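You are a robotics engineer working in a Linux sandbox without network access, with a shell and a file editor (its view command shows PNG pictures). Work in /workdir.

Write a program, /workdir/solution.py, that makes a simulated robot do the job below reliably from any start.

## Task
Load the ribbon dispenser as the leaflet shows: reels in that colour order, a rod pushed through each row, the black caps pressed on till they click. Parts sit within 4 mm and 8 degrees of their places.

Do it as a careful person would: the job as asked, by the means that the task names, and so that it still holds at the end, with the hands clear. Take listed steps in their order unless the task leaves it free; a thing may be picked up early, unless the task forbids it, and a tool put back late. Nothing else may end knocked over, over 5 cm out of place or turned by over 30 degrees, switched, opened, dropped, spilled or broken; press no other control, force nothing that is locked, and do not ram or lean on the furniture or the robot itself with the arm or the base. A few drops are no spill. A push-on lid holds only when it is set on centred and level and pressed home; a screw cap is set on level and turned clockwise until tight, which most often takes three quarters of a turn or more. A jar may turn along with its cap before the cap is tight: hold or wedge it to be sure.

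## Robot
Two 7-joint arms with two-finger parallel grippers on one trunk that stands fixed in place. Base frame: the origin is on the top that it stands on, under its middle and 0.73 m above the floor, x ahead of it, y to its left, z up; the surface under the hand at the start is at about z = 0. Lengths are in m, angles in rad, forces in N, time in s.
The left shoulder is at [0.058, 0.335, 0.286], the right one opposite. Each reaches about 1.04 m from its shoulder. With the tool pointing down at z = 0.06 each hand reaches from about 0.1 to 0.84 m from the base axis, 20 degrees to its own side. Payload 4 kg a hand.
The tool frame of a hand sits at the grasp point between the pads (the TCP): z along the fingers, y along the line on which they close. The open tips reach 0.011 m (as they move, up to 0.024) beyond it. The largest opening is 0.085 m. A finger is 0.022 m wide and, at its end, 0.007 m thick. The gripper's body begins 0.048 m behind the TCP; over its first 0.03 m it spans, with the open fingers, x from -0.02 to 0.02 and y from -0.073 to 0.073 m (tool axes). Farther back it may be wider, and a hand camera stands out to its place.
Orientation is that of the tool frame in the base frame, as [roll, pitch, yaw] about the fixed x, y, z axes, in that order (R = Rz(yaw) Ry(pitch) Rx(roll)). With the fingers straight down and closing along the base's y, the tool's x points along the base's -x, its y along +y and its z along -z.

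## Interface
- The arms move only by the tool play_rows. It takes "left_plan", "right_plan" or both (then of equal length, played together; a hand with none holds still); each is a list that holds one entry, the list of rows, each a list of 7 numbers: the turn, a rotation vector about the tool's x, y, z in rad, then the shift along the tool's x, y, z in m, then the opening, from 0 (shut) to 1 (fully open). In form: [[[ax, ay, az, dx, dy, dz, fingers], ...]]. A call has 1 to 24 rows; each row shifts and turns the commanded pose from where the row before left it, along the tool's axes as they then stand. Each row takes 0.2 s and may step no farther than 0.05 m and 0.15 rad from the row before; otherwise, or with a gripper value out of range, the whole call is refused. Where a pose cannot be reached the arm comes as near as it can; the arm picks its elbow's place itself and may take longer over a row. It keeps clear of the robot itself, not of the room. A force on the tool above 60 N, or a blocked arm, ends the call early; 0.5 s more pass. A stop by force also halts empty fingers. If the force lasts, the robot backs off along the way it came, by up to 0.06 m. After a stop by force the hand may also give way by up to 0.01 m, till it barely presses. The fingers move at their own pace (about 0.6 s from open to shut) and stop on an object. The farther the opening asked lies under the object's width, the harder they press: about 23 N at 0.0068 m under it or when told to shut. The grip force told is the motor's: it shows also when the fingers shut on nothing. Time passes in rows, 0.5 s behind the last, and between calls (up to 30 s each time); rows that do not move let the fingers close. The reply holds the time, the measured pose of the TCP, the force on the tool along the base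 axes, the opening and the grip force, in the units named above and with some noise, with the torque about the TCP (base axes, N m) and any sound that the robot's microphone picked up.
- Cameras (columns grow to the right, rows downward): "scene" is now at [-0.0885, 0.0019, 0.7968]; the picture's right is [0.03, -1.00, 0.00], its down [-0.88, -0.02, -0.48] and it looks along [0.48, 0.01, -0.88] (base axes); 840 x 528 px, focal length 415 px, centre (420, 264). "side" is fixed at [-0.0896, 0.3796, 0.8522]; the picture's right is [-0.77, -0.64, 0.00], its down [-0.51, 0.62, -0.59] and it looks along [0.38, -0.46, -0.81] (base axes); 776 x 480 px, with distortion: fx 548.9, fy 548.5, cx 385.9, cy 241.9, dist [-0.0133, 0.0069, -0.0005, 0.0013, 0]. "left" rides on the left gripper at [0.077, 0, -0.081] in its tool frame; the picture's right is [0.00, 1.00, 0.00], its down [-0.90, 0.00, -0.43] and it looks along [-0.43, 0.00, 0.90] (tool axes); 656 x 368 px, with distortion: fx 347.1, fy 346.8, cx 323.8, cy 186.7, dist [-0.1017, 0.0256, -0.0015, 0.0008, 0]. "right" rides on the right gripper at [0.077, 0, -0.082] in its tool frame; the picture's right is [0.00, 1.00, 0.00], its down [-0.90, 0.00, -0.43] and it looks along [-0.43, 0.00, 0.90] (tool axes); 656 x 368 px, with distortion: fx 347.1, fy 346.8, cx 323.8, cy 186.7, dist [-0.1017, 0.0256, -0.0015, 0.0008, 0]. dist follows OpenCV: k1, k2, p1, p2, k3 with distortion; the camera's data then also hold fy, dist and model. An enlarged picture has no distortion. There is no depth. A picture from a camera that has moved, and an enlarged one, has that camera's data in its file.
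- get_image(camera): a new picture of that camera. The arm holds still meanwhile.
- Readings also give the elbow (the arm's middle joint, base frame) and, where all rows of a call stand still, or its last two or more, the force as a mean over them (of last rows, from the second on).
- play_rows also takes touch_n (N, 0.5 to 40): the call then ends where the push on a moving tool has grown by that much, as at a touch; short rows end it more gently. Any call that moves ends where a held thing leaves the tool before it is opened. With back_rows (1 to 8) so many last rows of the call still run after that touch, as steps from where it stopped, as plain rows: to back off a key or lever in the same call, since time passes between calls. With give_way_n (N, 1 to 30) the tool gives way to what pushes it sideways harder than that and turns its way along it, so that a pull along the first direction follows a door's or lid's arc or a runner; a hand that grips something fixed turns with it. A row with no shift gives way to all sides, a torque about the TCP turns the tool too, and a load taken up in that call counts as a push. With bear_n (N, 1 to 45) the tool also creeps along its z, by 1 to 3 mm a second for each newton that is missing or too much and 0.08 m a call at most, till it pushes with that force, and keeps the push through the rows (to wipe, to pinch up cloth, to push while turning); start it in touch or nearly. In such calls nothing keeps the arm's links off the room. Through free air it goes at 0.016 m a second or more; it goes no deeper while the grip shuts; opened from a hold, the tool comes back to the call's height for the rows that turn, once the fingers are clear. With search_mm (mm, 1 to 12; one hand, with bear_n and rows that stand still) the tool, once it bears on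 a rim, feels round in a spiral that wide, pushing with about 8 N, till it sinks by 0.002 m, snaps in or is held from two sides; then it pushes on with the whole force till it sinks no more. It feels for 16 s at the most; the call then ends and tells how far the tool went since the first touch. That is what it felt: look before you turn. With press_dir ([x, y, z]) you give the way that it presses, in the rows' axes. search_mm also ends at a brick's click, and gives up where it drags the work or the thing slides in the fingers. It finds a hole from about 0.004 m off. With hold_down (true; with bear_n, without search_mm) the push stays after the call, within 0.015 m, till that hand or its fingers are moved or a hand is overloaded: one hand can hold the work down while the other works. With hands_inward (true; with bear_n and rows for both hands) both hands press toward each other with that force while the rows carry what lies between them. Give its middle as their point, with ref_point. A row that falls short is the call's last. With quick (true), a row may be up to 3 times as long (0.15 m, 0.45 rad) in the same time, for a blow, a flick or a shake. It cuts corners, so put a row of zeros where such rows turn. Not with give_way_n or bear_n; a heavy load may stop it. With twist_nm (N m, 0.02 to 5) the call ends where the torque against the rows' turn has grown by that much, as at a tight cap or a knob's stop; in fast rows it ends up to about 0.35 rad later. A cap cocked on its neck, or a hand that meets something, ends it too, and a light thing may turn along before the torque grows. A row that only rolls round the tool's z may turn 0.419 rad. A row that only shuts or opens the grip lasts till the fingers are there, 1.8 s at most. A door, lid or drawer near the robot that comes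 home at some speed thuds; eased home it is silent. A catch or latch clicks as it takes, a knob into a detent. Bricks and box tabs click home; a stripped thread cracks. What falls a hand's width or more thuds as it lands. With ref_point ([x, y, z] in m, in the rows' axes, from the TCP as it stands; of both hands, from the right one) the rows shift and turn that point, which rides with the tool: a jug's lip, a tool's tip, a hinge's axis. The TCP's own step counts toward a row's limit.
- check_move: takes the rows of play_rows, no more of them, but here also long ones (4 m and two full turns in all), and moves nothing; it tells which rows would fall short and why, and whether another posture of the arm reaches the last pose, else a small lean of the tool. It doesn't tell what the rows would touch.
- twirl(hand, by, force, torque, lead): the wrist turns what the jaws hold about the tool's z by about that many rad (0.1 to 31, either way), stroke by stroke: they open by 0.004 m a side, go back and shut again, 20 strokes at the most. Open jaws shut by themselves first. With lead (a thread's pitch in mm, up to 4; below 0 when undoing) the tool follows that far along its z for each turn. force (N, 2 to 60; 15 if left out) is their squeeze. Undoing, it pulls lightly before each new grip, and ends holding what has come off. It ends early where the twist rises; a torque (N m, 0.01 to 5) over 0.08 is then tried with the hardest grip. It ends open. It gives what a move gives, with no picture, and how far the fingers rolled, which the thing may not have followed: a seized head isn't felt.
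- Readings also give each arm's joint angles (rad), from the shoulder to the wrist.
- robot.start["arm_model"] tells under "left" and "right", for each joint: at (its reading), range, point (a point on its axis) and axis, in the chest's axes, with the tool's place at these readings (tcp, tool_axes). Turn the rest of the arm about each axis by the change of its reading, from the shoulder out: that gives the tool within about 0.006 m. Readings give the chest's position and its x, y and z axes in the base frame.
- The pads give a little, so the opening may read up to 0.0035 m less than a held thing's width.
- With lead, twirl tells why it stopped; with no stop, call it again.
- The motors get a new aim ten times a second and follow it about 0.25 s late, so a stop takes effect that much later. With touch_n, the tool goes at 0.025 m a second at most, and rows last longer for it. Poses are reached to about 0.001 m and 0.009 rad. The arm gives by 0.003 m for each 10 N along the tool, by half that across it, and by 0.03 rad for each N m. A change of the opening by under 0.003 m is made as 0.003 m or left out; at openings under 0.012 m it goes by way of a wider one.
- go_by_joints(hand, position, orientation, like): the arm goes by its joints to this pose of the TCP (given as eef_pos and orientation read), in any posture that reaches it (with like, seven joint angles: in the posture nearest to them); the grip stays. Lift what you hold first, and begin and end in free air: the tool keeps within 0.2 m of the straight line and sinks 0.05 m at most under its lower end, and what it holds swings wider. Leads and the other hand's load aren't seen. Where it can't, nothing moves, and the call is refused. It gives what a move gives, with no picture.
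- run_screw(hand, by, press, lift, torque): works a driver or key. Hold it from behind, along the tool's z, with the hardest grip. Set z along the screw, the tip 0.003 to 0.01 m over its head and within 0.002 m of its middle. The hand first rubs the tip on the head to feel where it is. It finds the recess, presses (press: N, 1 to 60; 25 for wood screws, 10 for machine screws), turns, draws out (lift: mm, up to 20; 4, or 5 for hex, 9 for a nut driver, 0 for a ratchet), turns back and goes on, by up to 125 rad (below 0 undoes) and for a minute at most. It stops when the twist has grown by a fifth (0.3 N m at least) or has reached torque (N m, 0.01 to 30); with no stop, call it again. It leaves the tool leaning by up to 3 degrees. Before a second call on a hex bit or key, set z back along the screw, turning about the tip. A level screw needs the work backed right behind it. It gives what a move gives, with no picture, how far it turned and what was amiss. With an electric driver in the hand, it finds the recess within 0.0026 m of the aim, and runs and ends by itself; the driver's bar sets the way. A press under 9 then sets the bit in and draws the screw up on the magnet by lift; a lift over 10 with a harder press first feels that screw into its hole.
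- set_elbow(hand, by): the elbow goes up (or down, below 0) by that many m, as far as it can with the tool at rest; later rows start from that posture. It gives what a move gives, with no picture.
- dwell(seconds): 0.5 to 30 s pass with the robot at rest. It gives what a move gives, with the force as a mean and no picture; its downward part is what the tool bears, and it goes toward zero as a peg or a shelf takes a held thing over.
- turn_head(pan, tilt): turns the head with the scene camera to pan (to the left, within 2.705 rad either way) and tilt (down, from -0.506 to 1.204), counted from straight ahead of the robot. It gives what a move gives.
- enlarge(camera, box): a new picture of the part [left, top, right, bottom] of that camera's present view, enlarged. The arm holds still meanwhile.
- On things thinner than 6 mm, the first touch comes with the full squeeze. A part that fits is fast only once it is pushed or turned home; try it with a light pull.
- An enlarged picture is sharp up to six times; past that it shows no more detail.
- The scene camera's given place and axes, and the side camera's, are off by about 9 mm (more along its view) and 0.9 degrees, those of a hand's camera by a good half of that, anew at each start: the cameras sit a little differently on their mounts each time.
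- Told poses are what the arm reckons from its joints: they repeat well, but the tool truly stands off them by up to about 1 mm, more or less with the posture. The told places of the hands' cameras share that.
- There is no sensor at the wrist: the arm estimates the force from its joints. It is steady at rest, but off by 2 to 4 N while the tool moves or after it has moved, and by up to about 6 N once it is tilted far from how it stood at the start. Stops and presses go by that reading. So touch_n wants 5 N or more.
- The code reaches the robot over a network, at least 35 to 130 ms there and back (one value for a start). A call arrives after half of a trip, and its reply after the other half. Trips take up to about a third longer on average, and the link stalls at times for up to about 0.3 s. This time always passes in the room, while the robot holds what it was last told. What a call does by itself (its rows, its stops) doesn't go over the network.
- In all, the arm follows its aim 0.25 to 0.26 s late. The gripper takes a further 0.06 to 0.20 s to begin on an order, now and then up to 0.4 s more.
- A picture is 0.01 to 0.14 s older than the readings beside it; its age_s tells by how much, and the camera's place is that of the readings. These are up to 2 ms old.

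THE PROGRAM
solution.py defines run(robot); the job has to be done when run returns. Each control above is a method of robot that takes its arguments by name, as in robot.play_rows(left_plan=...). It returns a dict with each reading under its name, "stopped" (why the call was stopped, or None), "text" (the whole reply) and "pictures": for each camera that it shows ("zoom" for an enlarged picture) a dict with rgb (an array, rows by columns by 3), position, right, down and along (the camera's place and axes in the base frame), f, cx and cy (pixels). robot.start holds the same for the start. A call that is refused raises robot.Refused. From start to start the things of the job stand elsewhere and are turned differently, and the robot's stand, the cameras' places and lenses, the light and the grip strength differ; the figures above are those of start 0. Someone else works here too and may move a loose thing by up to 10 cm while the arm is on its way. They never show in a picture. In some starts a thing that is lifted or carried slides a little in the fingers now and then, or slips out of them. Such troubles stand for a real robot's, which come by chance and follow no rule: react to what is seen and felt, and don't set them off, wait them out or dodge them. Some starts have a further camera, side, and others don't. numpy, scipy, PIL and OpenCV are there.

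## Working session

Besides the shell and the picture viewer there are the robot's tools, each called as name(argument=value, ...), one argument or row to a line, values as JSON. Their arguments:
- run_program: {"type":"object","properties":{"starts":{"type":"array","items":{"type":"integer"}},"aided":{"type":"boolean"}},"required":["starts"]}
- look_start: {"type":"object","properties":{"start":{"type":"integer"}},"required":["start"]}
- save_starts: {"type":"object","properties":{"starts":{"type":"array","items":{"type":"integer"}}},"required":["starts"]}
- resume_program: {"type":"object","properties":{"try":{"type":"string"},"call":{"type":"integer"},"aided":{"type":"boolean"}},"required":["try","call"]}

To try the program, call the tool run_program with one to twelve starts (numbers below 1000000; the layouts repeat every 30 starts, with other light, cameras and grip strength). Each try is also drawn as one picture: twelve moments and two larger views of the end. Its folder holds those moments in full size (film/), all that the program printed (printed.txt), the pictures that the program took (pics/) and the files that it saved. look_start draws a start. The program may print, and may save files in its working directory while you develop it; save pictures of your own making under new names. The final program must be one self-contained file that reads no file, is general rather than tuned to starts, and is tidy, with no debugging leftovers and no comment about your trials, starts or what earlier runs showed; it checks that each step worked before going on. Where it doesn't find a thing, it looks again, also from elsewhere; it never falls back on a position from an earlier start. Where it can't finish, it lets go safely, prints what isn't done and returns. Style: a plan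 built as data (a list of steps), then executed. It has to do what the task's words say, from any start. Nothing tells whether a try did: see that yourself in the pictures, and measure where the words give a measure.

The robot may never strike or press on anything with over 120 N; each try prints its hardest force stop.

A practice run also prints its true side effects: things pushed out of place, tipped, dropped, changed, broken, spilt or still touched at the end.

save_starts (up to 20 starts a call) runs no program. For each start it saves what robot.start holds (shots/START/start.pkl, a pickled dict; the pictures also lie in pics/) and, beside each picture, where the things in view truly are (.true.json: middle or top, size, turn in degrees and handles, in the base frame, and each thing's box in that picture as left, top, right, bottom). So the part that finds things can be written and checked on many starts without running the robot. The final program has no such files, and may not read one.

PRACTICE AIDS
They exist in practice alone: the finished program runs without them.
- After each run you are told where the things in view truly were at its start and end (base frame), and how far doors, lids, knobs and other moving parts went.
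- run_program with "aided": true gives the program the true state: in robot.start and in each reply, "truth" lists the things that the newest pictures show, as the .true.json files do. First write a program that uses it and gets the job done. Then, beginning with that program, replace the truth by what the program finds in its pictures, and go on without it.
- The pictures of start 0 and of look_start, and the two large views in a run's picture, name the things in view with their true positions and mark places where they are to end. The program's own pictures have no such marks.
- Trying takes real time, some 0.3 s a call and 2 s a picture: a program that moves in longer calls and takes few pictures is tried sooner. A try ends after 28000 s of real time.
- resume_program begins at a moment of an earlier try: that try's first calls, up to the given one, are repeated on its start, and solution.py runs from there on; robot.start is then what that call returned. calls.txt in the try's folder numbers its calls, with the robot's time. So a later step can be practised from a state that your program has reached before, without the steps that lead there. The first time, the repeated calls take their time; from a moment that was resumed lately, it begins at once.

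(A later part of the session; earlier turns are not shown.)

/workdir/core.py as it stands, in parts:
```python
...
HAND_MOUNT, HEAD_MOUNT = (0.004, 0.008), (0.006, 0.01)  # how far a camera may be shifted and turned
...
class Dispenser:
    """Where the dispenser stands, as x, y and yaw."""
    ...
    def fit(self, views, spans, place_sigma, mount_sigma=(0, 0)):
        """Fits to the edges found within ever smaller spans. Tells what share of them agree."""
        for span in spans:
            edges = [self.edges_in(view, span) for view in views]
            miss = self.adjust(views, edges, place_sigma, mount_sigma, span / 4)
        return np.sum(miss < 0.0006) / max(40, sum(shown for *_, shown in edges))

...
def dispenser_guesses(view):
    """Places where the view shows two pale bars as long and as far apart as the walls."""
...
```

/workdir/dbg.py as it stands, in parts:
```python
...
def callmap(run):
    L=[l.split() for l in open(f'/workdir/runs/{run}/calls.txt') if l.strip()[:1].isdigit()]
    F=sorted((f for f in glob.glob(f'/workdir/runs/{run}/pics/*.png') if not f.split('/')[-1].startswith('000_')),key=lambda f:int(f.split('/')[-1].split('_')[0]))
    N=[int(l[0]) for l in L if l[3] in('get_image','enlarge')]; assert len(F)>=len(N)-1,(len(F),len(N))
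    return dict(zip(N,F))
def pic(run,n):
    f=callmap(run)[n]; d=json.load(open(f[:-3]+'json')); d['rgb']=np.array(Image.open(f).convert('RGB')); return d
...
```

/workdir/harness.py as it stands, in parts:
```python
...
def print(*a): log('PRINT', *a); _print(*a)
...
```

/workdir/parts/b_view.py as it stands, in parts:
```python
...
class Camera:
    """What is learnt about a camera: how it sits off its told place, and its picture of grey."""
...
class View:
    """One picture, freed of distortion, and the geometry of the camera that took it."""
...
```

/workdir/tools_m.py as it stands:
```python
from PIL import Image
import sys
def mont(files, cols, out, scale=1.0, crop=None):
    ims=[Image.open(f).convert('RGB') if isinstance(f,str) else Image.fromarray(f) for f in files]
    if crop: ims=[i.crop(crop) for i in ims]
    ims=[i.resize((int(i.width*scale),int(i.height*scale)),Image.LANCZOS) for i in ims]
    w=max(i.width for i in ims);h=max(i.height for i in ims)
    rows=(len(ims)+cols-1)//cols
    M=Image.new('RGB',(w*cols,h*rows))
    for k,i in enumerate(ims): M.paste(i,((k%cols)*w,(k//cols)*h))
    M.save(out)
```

```bash
cd /workdir && sed -n 75,150p parts/c_dispenser.py; python3 - <<'E'
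import cv2,glob,numpy as np
F=sorted(glob.glob('runs/042_start21034/pics/*.png'))[4:]; print([f.split('/')[-1] for f in F][:14])
F=F[:9]
T=[cv2.resize(cv2.imread(f),(440,260),interpolation=cv2.INTER_AREA) for f in F]
cv2.imwrite('v.png',np.vstack([np.hstack(T[k:k+3]) for k in (0,3,6)]))
E
```

```text
        normal = unit(view.project(self.at(EDGE_POINTS + 1e-4 * EDGE_WAYS)) - uv)[:, ::-1] * [1, -1]
        shown = view.inside(uv, 5) & ~hidden(EDGE_POINTS, self.local(view.eye), SOLIDS)
        index = np.flatnonzero(shown)
        uv, normal, scale = uv[index], normal[index], view.scale(points.mean(0))
        if span > EDGE_SPAN:
            shifts = plane_grid(0 * Z, X, Y, span, span, span / 15).reshape(-1, 1, 3)
            uv = view.best_outline(view.project(points[index] + shifts), normal, span * scale)
        offset, found = view.nearest_edges(uv, normal, max(2, min(span, EDGE_SPAN) * scale))
        return index[found], (uv + offset[:, None] * normal)[found], normal[found], len(index)

    def adjust(self, views, edges, place_sigma, mount_sigma, outlier):
        """Moves the place, and the mount of the views' camera, onto the edges. Tells what is left over."""
        camera = views[0].camera
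        sigma = np.r_[place_sigma, place_sigma, 5 * place_sigma, np.repeat(mount_sigma, 3)]
        first, step = np.r_[self.place, camera.mount], np.zeros(9)
        prior = np.r_[0, 0, 0, camera.mount] / (sigma + 1e-12) * (sigma > 0)

        def misses(x):
            self.place, camera.mount = np.split(first + x * sigma, [3])
            return np.concatenate([((v.project(self.at(EDGE_POINTS[i])) - uv) * n).sum(1) / v.scale(flat(self.place))
                                   for v, (i, uv, n, _) in zip(views, edges)])

        miss = misses(step)
        slope = np.array([(misses(1e-3 * e) - miss) / 1e-3 for e in np.eye(9)]).T
        for _ in range(8):
            weight = 1 / (1 + ((miss + slope @ step) / outlier) ** 2) / 0.0004 ** 2
            step = -np.linalg.solve(slope.T @ (slope * weight[:, None]) + np.eye(9), slope.T @ (weight * miss) + prior)
        return abs(misses(step))

    def fit(self, views, spans, place_sigma, mount_sigma=(0, 0)):
        """Fits to the edges found within ever smaller spans. Tells what share of them agree."""
        for span in spans:
            edges = [self.edges_in(view, span) for view in views]
            miss = self.adjust(views, edges, place_sigma, mount_sigma, span / 4)
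        return np.sum(miss < 0.0006) / max(40, sum(shown for *_, shown in edges))

    def fit_with_hand_camera(self, views):
        """Like fit. Each of the arm's poses is a little off, so each view's edges are picked by a fit of its own."""
        self.fit(views, (0.024, 0.012, 0.012, 0.006, 0.006), 0.02, HAND_MOUNT)
        for _ in range(2):
            edges = []
            for view in views:
                alone = Dispenser(self.place)
                alone.fit([view], (0.004, 0.002, 0.002, 0.001), 0.003)
                edges.append(alone.edges_in(view, 0.001))
            miss = self.adjust(views, edges, 0.02, HAND_MOUNT, 0.002)
        return np.sum(miss < 0.001) / max(40, sum(shown for *_, shown in edges))

    def grey(self, views):
        """The colour in which these views show the grey tops of the walls."""
        points = self.at([[x, y, WALL_Z] for x in np.linspace(-0.06, 0.06, 13) for y in (-0.068, 0.068)])
        values = [sample(v.rgb, uv)[v.inside(uv)] for v in views for uv in [v.project(points)]]
        return np.median(np.concatenate(values), 0) + 1


def dispenser_guesses(view):
    """Places where the view shows two pale bars as long and as far apart as the walls."""
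    pale, cell, found = np.log(blur(view.rgb.min(2), 0.7) + 10), 0.002, []
    for yaw in np.radians(np.arange(-45, 46, 3)):
        grid = plane_grid(np.array([0.38, 0, WALL_Z]), heading(yaw), heading(yaw + np.pi / 2), 0.45, 0.6, cell)
        top = sample(pale, view.project(grid))
        ridge = np.tanh(top - np.maximum(np.roll(top, 9, 1), np.roll(top, -9, 1)))
        beyond = cv2.blur(ridge, (3, 9))
        bar = cv2.blur(ridge, (3, 69)) - 0.1 * (np.roll(beyond, 41, 0) + np.roll(beyond, -41, 0))
        score = np.minimum(np.roll(bar, 34, 1), np.roll(bar, -34, 1))
        found += [(value, *grid[row, column, :2], yaw) for value, row, column in peaks(score, 3, 25)]
    guesses = []
    for _, *place in sorted(found, reverse=True):
        if all(norm(np.subtract(place, other)[:2]) > 0.05 for other in guesses):
            guesses.append(place)
    return guesses[:3]


['008_scene.png', '009_zoom.png', '010_zoom.png', '011_zoom.png', '015_right.png', '017_right.png', '021_right.png', '023_right.png', '025_right.png', '032_scene.png', '033_zoom.png', '034_zoom.png', '035_zoom.png', '039_right.png']
```

View /workdir/v.png

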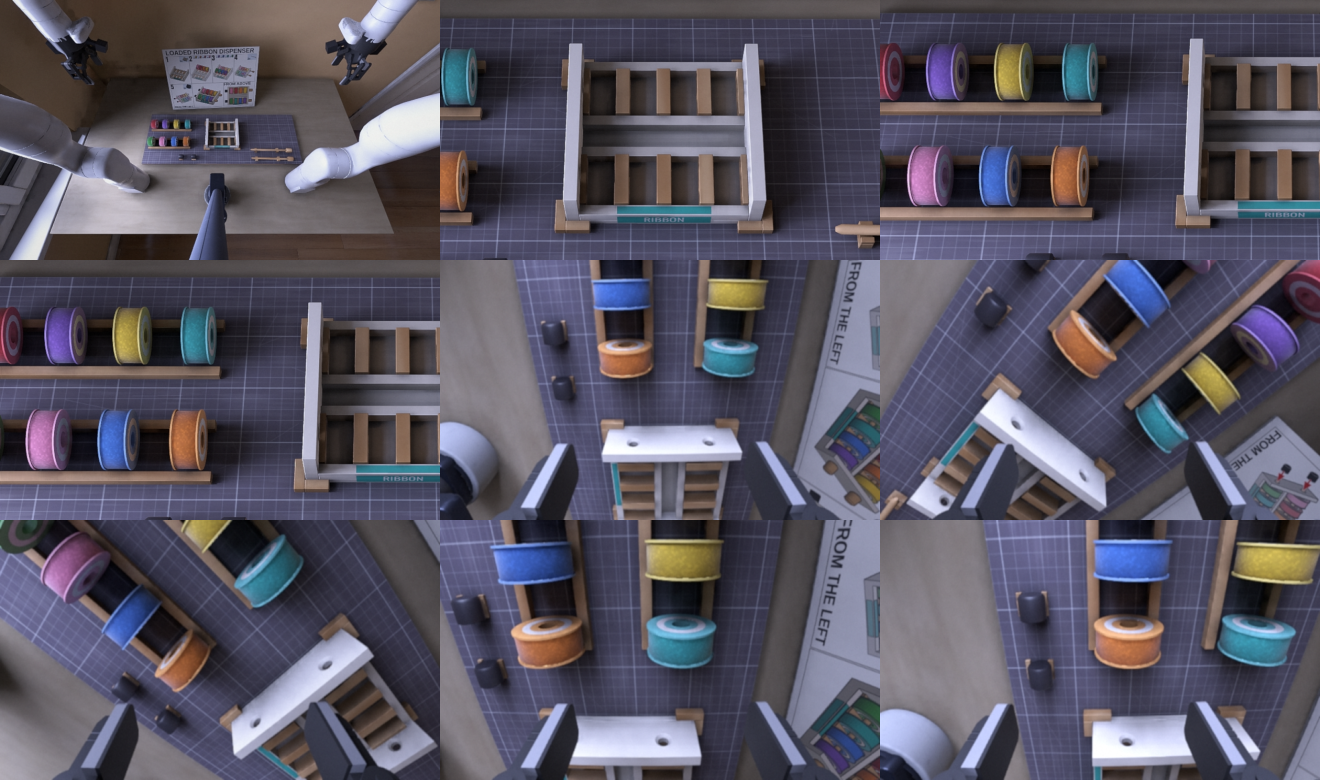

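```bash
cd /workdir && sed -n '/^class Camera/,/def on_level/p' parts/b_view.py | head -60; cat > t34.py <<'E'
from dbg import *
import sys
rows=[]
for d in sorted(glob.glob('runs/0[34][0-9]_*')):
    run=d[5:]
    try:
        M=callmap(run); N=sorted(M)
        if 'scene' not in M[N[0]] or 'zoom' not in M[N[1]]: continue
    except Exception: continue
    if run.split('start')[1] in [r[0] for r in rows]: continue
    cam=Camera('scene'); ov=View(pic(run,N[0]),cam); G=dispenser_guesses(ov); out=[run.split('start')[1]]
    for g,n in zip(G,N[1:3] if run.endswith('21034') else N[1:2]):
        cam.mount=np.zeros(6); v=View(pic(run,n),cam); D=Dispenser(g); a=D.fit([v],(0.012,0.008,0.004,0.002,0.001),0.02)
        b=D.fit([v],(0.004,0.003,0.002,0.001,0.001),0.02,HEAD_MOUNT)
        cam.mount=np.zeros(6); D=Dispenser(g); c=D.fit([v],(0.012,0.008,0.004,0.003,0.002,0.001),0.02,HEAD_MOUNT)
        out.append('%d/%d/%d'%(100*a,100*b,100*c))
    rows.append(out); print(*out,end=' | ',flush=True)
E
python3 t34.py
```

```text
class Camera:
    """What is learnt about a camera: how it sits off its told place, and its picture of grey."""
    name: str
    mount: np.ndarray = field(default_factory=lambda: np.zeros(6))
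    grey: np.ndarray = field(default_factory=lambda: np.ones(3))


class View:
    """One picture, freed of distortion, and the geometry of the camera that took it."""

    def __init__(self, picture, camera):
        self.camera = camera
        self.told_eye = np.array(picture["position"], float)
        u, _, vt = np.linalg.svd(np.array([picture[k] for k in ("right", "down", "along")], float).T)
        self.told_axes = u @ vt
        self.focal = float(picture["f"])
        self.centre = np.array([picture["cx"], picture["cy"]], float) - 0.5
        self.rgb = np.asarray(picture["rgb"], np.float32)
        if np.any(picture.get("dist", 0)):
            told, plain = (np.array([[self.focal, 0, self.centre[0]], [0, f, self.centre[1]], [0, 0, 1]])
                           for f in (picture["fy"], self.focal))
            self.rgb = cv2.undistort(self.rgb, told, np.array(picture["dist"], float), None, plain)
        self.tone = blur(np.sqrt(self.rgb + 4), 0.9)
        self.size = np.array(self.rgb.shape[1::-1])

    @property
    def eye(self):
        return self.told_eye + self.told_axes @ self.camera.mount[:3]

    @property
    def axes(self):
        return self.told_axes @ turn(self.camera.mount[3:])

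    def project(self, points):
        local = (points - self.eye) @ self.axes
        return local[..., :2] / np.maximum(local[..., 2:], 0.005) * self.focal + self.centre

    def ray(self, uv):
        return unit(self.axes @ [*(uv - self.centre) / self.focal, 1])

    def on_level(self, uv, z):
1006 70/79/80 | 2001 52/73/75 | 3023 47/77/75 | 4045 74/81/84 | 5019 50/84/83 | 6027 78/85/85 | 7030 73/77/73 | 8012 34/74/71 | 1 64/82/82 | 2 54/83/80 | 201 33/84/83 | 250 65/81/82 | 319 30/79/80 | 33 50/87/85 | 96 70/79/81 | 311 45/81/82 | 412 35/80/81 | 527 37/84/83 | 619 38/77/79 | 730 46/82/79 | 835 28/83/85 | 11100 28/72/74 | 11133 75/89/85 | 11166 31/77/78 | 11199 59/81/79 | 11232 34/84/83 | 11265 54/79/80 | 11298 45/75/76 | 11331 58/80/81 | 11364 37/76/77 | 11397 69/79/79 | 21001 35/77/77 | 21034 22/77/75 40/36/38 | 21067 77/75/78 | 21100 46/83/84 | 21133 54/82/84 | 21166 77/86/86 | 21199 63/85/85 | 21232 67/80/83 | 21265 70/86/86 | 21298 58/79/83 | 
```

View /workdir/runs/042_start21166/film.png

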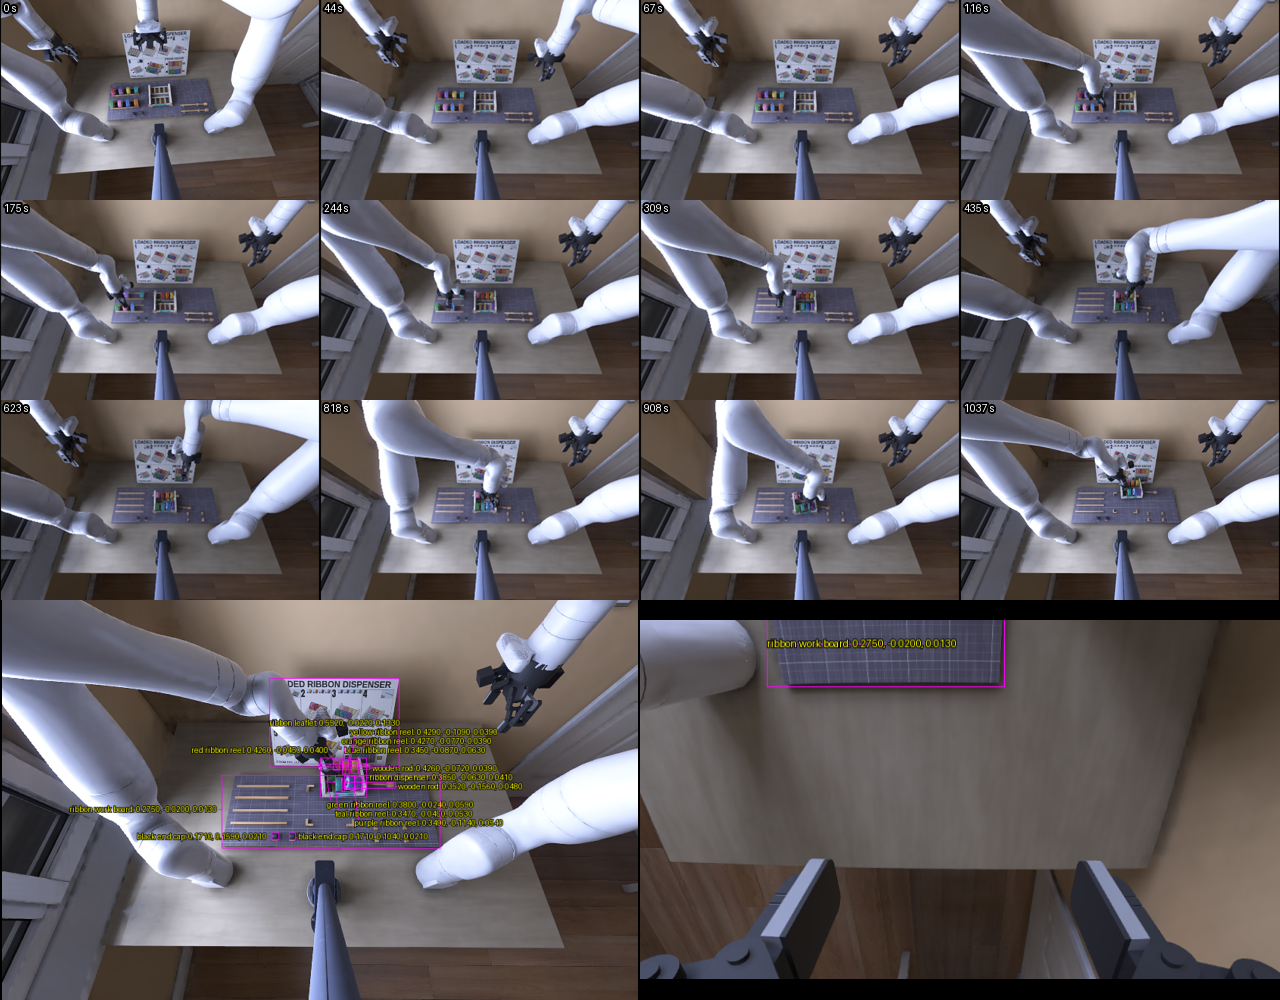

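```bash
cd /workdir && cat runs/042_start21166/printed.txt | cut -c1-140; python3 - <<'E'
from dbg import *
run='042_start21166'; M=callmap(run); L=[l.split() for l in open(f'runs/{run}/calls.txt') if l.strip()[:1].isdigit()]
N=[n for n in sorted(M) if 370<float(L[n-1][1])<520]; print([(n,L[n-1][1],M[n].split('_')[-1][:-4]) for n in N])
T=[]
for n in N[:20]:
    t=cv2.resize(cv2.imread(M[n]),(320,190),interpolation=cv2.INTER_AREA); cv2.putText(t,str(n),(4,18),0,.6,(0,255,255),2); T.append(t)
T+=[T[0]*0]*(20-len(T))
cv2.imwrite('v.png',np.vstack([np.hstack(T[k:k+5]) for k in (0,5,10,15)]))
E
```

```text
wood rod of the near row: the wood rod is nowhere to be seen
blue reel of the near row: no longer seen in its place
blue reel of the near row: the blue reel won't go into its pocket
purple reel of the near row: no longer seen in its place
wood rod of the far row: no longer seen in its place
purple reel of the near row: the purple reel needs a better grip
Once more: the left arm was stopped: stopped in row 10 (left hand): the force on the tool passed its limit at 68 N (the readings are from af
Once more: the left arm fell short of its aim
Stopped: the left arm fell short of its aim
Not done: purple reel of the near row, blue reel of the near row, wood rod of the far row, wood rod of the near row, black cap of the far ro
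[(228, '374.6', 'right'), (234, '383.7', 'zoom'), (236, '386.8', 'right'), (237, '386.8', 'zoom'), (251, '404.3', 'right'), (252, '404.4', 'zoom'), (258, '410.9', 'right'), (259, '410.9', 'zoom'), (272, '431.8', 'zoom'), (274, '435.2', 'right'), (277, '440.0', 'right'), (278, '441.0', 'right'), (280, '446.4', 'right'), (283, '451.1', 'right'), (287, '457.9', 'zoom'), (288, '457.9', 'zoom'), (291, '472.7', 'right'), (294, '477.6', 'right'), (299, '487.2', 'left'), (302, '492.0', 'left'), (308, '505.2', 'right'), (312, '512.2', 'right'), (313, '513.2', 'zoom'), (314, '513.2', 'zoom'), (315, '513.3', 'zoom'), (316, '513.4', 'zoom'), (317, '513.4', 'zoom'), (318, '513.5', 'zoom')]
```

View /workdir/v.png

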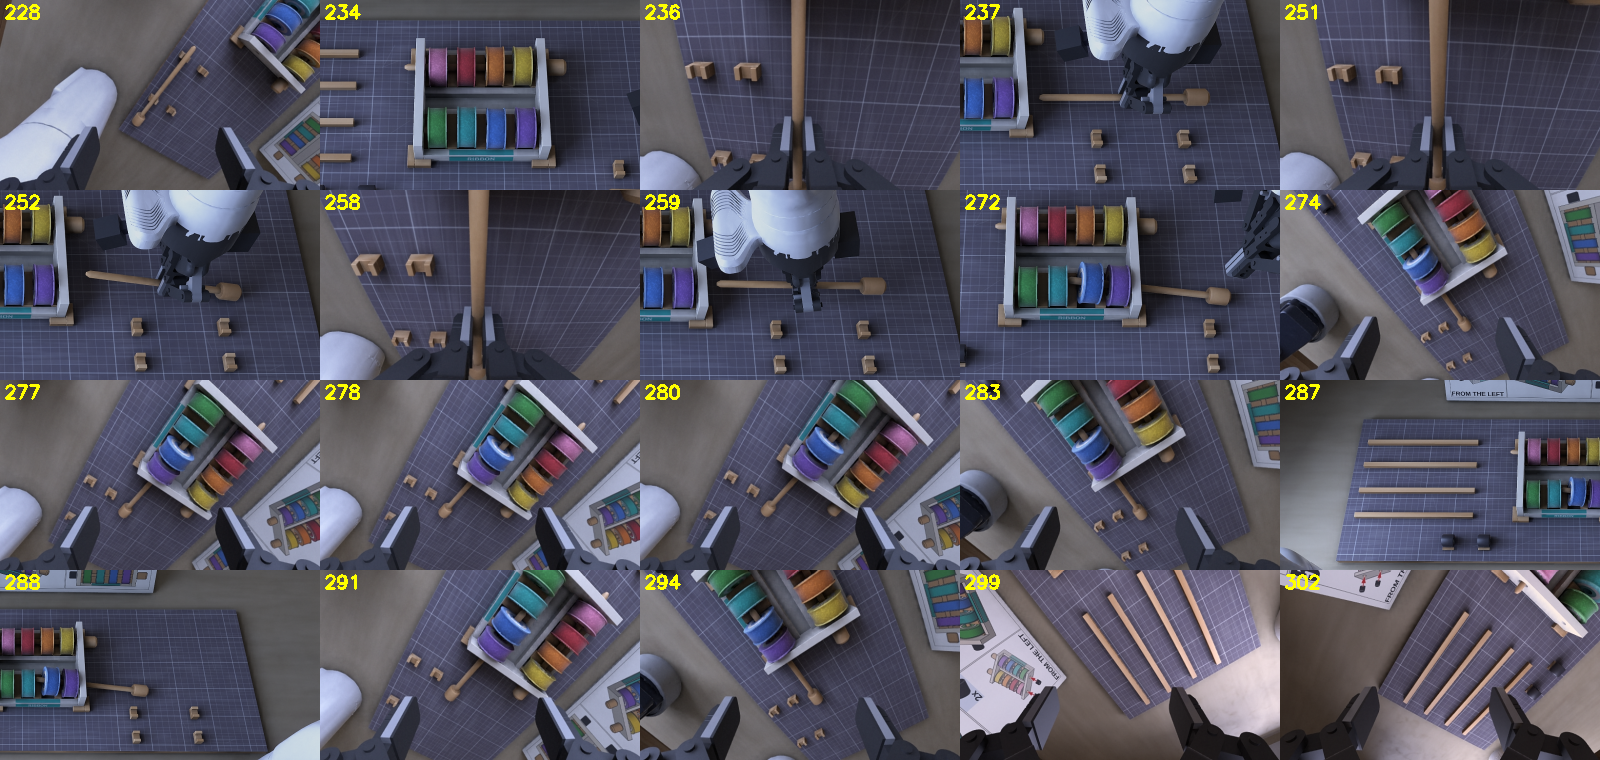

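```bash
cd /workdir && sed -n 229,273p runs/042_start21166/calls.txt | awk '{printf "%s:%s:%s ",$1,$2,substr($4,1,4)}'; python3 - <<'E'
from dbg import *
run='042_start21166'; M=callmap(run)
T=[cv2.resize(cv2.imread(M[n]),(640,400),interpolation=cv2.INTER_AREA) for n in (237,252,259,272)]
cv2.imwrite('v.png',np.vstack([np.hstack(T[:2]),np.hstack(T[2:])]))
print()
for n in (236,251,258):
    d=pic(run,n); R=np.array([d[k] for k in('right','down','along')]).T; Rt=R@np.linalg.inv(np.array([[0,1,0],[-.9,0,-.43],[-.43,0,.9]]).T); print(n,(np.array(d['position'])-Rt@[.077,0,-.082])*1000,np.round(Rt[:,0],3).tolist(),np.round(Rt[:,2],3).tolist())
E
```

```text
229:379.1:play 230:379.8:play 231:381.5:play 232:382.7:play 233:383.6:play 234:383.7:enla 235:386.7:play 236:386.8:get_ 237:386.8:enla 238:388.4:play 239:389.9:play 240:390.7:play 241:391.9:play 242:392.7:play 243:394.7:play 244:395.5:play 245:397.8:play 246:398.7:play 247:400.2:play 248:400.9:play 249:402.1:play 250:404.2:play 251:404.3:get_ 252:404.4:enla 253:406.4:play 254:407.9:play 255:408.7:play 256:409.9:play 257:410.9:play 258:410.9:get_ 259:410.9:enla 260:412.5:play 261:416.7:play 262:417.6:play 263:418.9:play 264:421.5:play 265:423.7:play 266:425.5:play 267:426.3:play 268:428.5:play 269:429.2:play 270:430.4:play 271:431.8:play 272:431.8:enla 273:435.2:play 
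236 [ 247.7 -206.    59.6] [0.002, 1.003, -0.003] [-0.074, -0.003, -1.0]
251 [ 247.5 -203.1   60.2] [-0.009, 1.002, 0.008] [-0.068, 0.007, -1.0]
258 [ 246.5 -195.8   61.7] [-0.001, 0.969, -0.259] [0.008, -0.259, -0.969]
```

View /workdir/v.png

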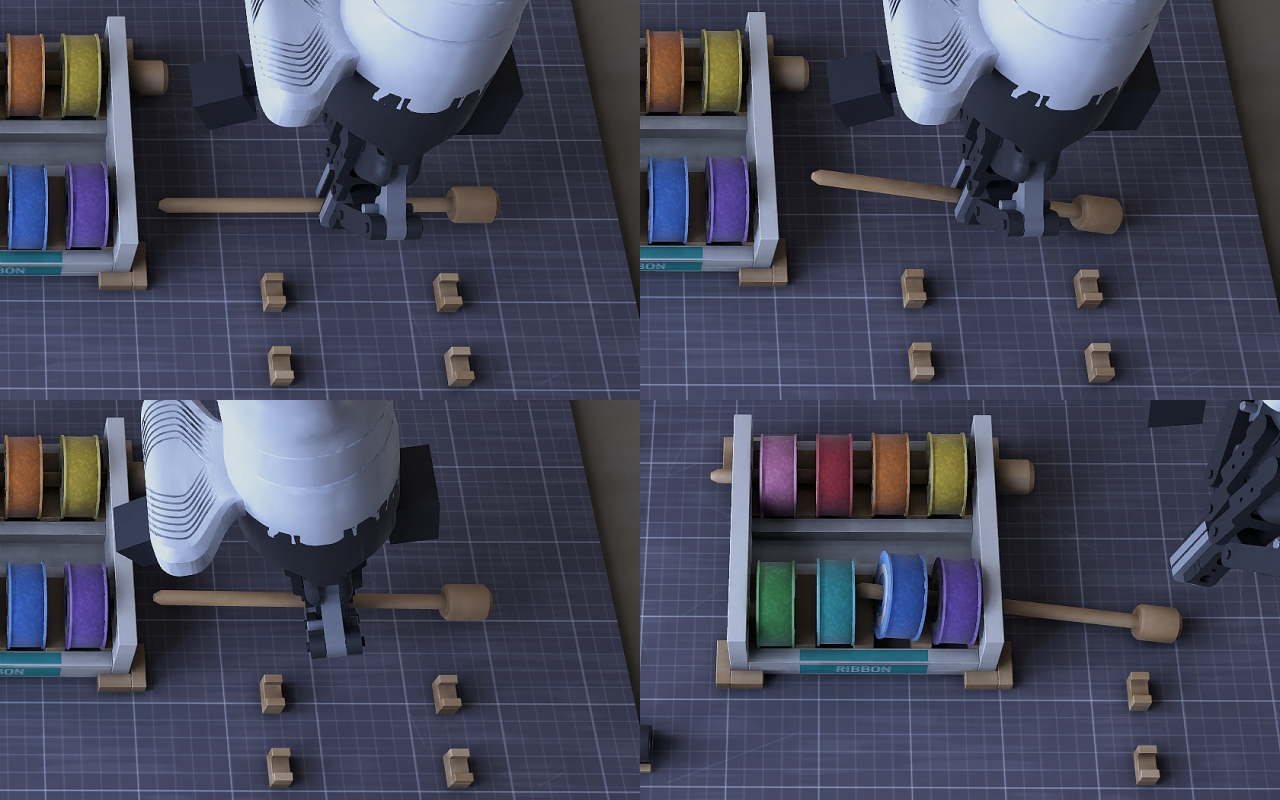

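```bash
cd /workdir && wc -l parts/*.py && cat parts/a_base.py parts/b_view.py
```

```text
   90 parts/a_base.py
  167 parts/b_view.py
  147 parts/c_dispenser.py
  211 parts/d_parts.py
   61 parts/e_leaflet.py
  291 parts/f_arm.py
  283 parts/g_bench.py
  441 parts/h_job.py
 1691 total
"""Load the ribbon dispenser: reels in the leaflet's order, two rods, two caps.

Lengths are in metres and angles in radians. The dispenser's frame has its origin on the
table under its middle, x away from the robot and y along the rods, from head to cap.
"""
from contextlib import suppress
from dataclasses import dataclass, field, replace
from functools import cache, partial
from itertools import product, zip_longest
from typing import Callable, NamedTuple

import cv2
import numpy as np
from scipy.optimize import linear_sum_assignment
from scipy.spatial.transform import Rotation

X, Y, Z = np.eye(3)
RANDOM = np.random.default_rng(0)


class Trouble(Exception):
    """An action did not come out as meant; the step may be tried again."""


# ---------------------------------------------------------------- geometry

def turn(vector):
    return Rotation.from_rotvec(vector).as_matrix()


def rotvec(matrix):
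    return Rotation.from_matrix(matrix).as_rotvec()


def norm(v):
    return np.sqrt(np.einsum("...i,...i", v, v))


def unit(v):
    return v / (norm(v)[..., None] + 1e-12)


def flat(v):
    return v * [1, 1, 0]


def heading(angle):
    return np.array([np.cos(angle), np.sin(angle), 0.0])


def angle_between(a, b):
    return np.arccos(np.clip(unit(a) @ unit(b), -1, 1))


def angle_about(axis, a, b):
    return np.arctan2(np.cross(a, b) @ axis, a @ b)


def frame(x, z=-Z):
    """Axes with this x, and z as near to the given one as it can be."""
    x = unit(x)
    z = unit(z - (z @ x) * x)
    return np.column_stack([x, np.cross(z, x), z])


def swing(a, b):
    """The shortest rotation that takes direction a to direction b."""
    return turn(unit(np.cross(a, b)) * angle_between(a, b))


def box(x, y, z):
    return np.sort([x, y, z], axis=1).T


def box_distance(points, boxes):
    """Signed distance of each point from the nearest of the boxes."""
    out = np.maximum(boxes[:, 0] - points[:, None], points[:, None] - boxes[:, 1])
    return (norm(np.maximum(out, 0)) + np.minimum(out.max(2), 0)).min(1)


def hidden(points, eye, boxes):
    """Which of the points a box hides from the eye."""
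    ray = eye - points + 1e-9
    start = points + 0.0008 * unit(ray)
    near = (boxes[:, 0] + 1e-4 - start[:, None]) / ray[:, None]
    far = (boxes[:, 1] - 1e-4 - start[:, None]) / ray[:, None]
    enter, leave = np.minimum(near, far).max(2), np.maximum(near, far).min(2)
    return ((leave > np.maximum(enter, 0)) & (enter < 1)).any(1)


# ---------------------------------------------------------------- pictures

def sample(image, uv):
    """Bilinear values of an image at pixel places of any shape; zero outside it."""
    points = np.asarray(uv, np.float32).reshape(-1, 2)
    grid = np.resize(points, (len(points) // 1024 + 1, 1024, 2))
    values = cv2.remap(image, grid, None, cv2.INTER_LINEAR)
    return values.reshape(-1, *image.shape[2:])[:len(points)].reshape(uv.shape[:-1] + image.shape[2:])


def blur(image, sigma):
    return cv2.GaussianBlur(image, (0, 0), sigma)


def peaks(score, count, apart):
    """The highest places of a map as (value, row, column), at least so many cells apart."""
    score, found = score.copy(), []
    for _ in range(count):
        row, column = np.unravel_index(np.argmax(score), score.shape)
        found.append((score[row, column], row, column))
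        cv2.circle(score, (int(column), int(row)), apart, float(score.min()), -1)
    return found


def climb(score, states, spread, levels, tidy=lambda states: states):
    """Improves the best of many states by random steps, ever smaller on ever sharper pictures."""
    for coarseness, keep in levels:
        values = score(states, coarseness)
        best = np.argsort(-values)[:keep]
        states, values = states[best], values[best]
        shape = (len(states), max(6, 400 // len(states)))
        for _ in range(6):
            steps = RANDOM.normal(size=(*shape, len(spread))) * RANDOM.uniform(0.2, 1.3, (*shape, 1))
            tries = tidy((states[:, None] + coarseness * spread * steps).reshape(-1, len(spread)))
            scores = np.column_stack([values, score(tries, coarseness).reshape(shape)])
            tries = np.concatenate([states[:, None], tries.reshape(*shape, -1)], 1)
            states, values = tries[np.arange(len(states)), scores.argmax(1)], scores.max(1)
    return states[np.argmax(values)], values.max()


# Colours as (red against blue, green against both) in logarithms, counted from a dull grey,
# and the least share of that which is left in shade or sheen.
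TINT_AXES, DULL = np.float32(unit(np.array([[1, 0, -1], [-1, 2, -1]])).T), np.float32([0.03, -0.08])
RIBBONS = {"red": (0.47, -0.35), "orange": (0.69, 0.11), "yellow": (0.63, 0.36), "green": (-0.15, 0.51),
           "teal": (-0.66, 0.42), "blue": (-0.68, 0.04), "purple": (-0.30, -0.28), "pink": (0.08, -0.22)}
PALETTE = {**{name: (tint, 0.7) for name, tint in RIBBONS.items()},
           "wood": ((0.27, 0.09), 0.9), "table": ((0.08, 0.08), 0), "board": ((-0.12, 0), 0)}


def colour_tables():
    """For each colour, how likely it is at each place of the plane of tints."""
    tints = np.stack(np.meshgrid(*[np.linspace(-2, 2, 401)] * 2), -1)
    odds = {}
    for name, (tint, least) in PALETTE.items():
        share = np.clip(tints @ tint / np.dot(tint, tint), least, 1.8 if name in RIBBONS else 1.2)
        odds[name] = (1 + (norm(tints - share[..., None] * tint) / 0.08) ** 2) ** -4
    return {name: np.float32(value / sum(odds.values())) for name, value in odds.items()}


COLOURS = colour_tables()


@dataclass
class Camera:
    """What is learnt about a camera: how it sits off its told place, and its picture of grey."""
    name: str
    mount: np.ndarray = field(default_factory=lambda: np.zeros(6))
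    grey: np.ndarray = field(default_factory=lambda: np.ones(3))


class View:
    """One picture, freed of distortion, and the geometry of the camera that took it."""

    def __init__(self, picture, camera):
        self.camera = camera
        self.told_eye = np.array(picture["position"], float)
        u, _, vt = np.linalg.svd(np.array([picture[k] for k in ("right", "down", "along")], float).T)
        self.told_axes = u @ vt
        self.focal = float(picture["f"])
        self.centre = np.array([picture["cx"], picture["cy"]], float) - 0.5
        self.rgb = np.asarray(picture["rgb"], np.float32)
        if np.any(picture.get("dist", 0)):
            told, plain = (np.array([[self.focal, 0, self.centre[0]], [0, f, self.centre[1]], [0, 0, 1]])
                           for f in (picture["fy"], self.focal))
            self.rgb = cv2.undistort(self.rgb, told, np.array(picture["dist"], float), None, plain)
        self.tone = blur(np.sqrt(self.rgb + 4), 0.9)
        self.size = np.array(self.rgb.shape[1::-1])

    @property
    def eye(self):
        return self.told_eye + self.told_axes @ self.camera.mount[:3]

    @property
    def axes(self):
        return self.told_axes @ turn(self.camera.mount[3:])

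    def project(self, points):
        local = (points - self.eye) @ self.axes
        return local[..., :2] / np.maximum(local[..., 2:], 0.005) * self.focal + self.centre

    def ray(self, uv):
        return unit(self.axes @ [*(uv - self.centre) / self.focal, 1])

    def on_level(self, uv, z):
        ray = self.ray(uv)
        return self.eye + ray * (z - self.eye[2]) / min(ray[2], -0.01)

    def crisp_edges(self, point, spread):
        """Thin edges as vectors at twice their normal's angle, without soft shadows and the board's lines.

        Those lines are taken to spread by that many pixels in the picture.
        """
        size = 2 * int(0.00055 * self.scale(point) + spread / 2 + 0.5) + 1
        tone = cv2.morphologyEx(self.tone, cv2.MORPH_OPEN, np.ones((size, size), np.uint8))
        slopes = [cv2.Sobel(tone, -1, *order) / 8 for order in ((1, 0), (0, 1))]
        ridge = cv2.Canny(*(np.int16(100 * slope) for slope in slopes), 5, 10, L2gradient=True) > 0
        gx, gy = (slope - blur(slope, 3) for slope in slopes)
        doubled = np.dstack([(gx * gx - gy * gy).sum(2), 2 * (gx * gy).sum(2)])
        return doubled * (ridge / (norm(doubled) + 0.03))[..., None]

    def tint_and_shade(self):
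        light = np.log((blur(self.rgb, 1.0) + 3) / np.float32(self.camera.grey))
        return light @ TINT_AXES - DULL, light.max(2)

    def likeness(self, colour, point):
        """Up to 1, how much each pixel has that colour. Black is what is darker than its surroundings there."""
        tint, shade = self.tint_and_shade()
        if colour != "black":
            return sample(COLOURS[colour], 200 + 100 * tint) * np.clip(shade + 2.6, 0, 1)
        shrink = min(1, 500 / self.scale(point))
        small = cv2.resize(np.uint8(np.clip(160 + 40 * shade, 0, 255)), None, fx=shrink, fy=shrink)
        around = (np.float32(cv2.resize(cv2.medianBlur(small, 31), tuple(self.size))) - 160) / 40
        coloured = (1 - sample(COLOURS["table"] + COLOURS["board"], 200 + 100 * tint)) * np.clip(shade + 2, 0, 1)
        return np.clip((around - shade - 0.05) / 0.5, 0, 1) - 2 * coloured

    def inside(self, uv, margin=3):
        return ((uv >= margin) & (uv <= self.size - 1 - margin)).all(-1)

    def scale(self, point):
        """Pixels per metre at that point."""
        return self.focal / ((point - self.eye) @ self.axes[:, 2])

    def best_outline(self, outlines, normal, span):
        """Of many outlines of a bright thing, spread over that span, the one that fits best."""
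        light, out = blur(self.tone.mean(2), max(1, span / 20)), max(1.5, span / 12) * normal
        drop = sample(light, outlines - out) - sample(light, outlines + out)
        return outlines[np.argmax((np.tanh(drop) * self.inside(outlines, 6)).sum(1))]

    def nearest_edges(self, uv, normal, span):
        """For each place, the offset of the best edge along its normal, and whether there is one."""
        steps = np.arange(-span - 1, span + 1.01, 0.5)
        tangent = normal[:, ::-1] * [-1, 1]
        line = uv[:, None] + steps[:, None] * normal[:, None]
        profile = sum(sample(self.tone, line + k * tangent[:, None]) for k in range(-2, 3)) / 5
        slope, steps = norm(profile[:, 2:] - profile[:, :-2]), steps[1:-1]
        best = np.clip(np.argmax(slope * np.exp(-0.5 * (steps / span) ** 2), 1), 1, len(steps) - 2)
        a, b, c = (slope[np.arange(len(uv)), best + k] for k in (-1, 0, 1))
        offset = steps[best] + 0.25 * np.clip((a - c) / np.minimum(a - 2 * b + c, -1e-6), -2, 2)
        return offset, (b >= np.maximum(a, c)) & (b > 0.2)


def plane_grid(origin, u, v, half_u, half_v, cell):
    """Points of a plane, rows along u and columns along v."""
    a, b = np.arange(-half_u, half_u, cell), np.arange(-half_v, half_v, cell)
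    return origin + a[:, None, None] * u + b[None, :, None] * v
```

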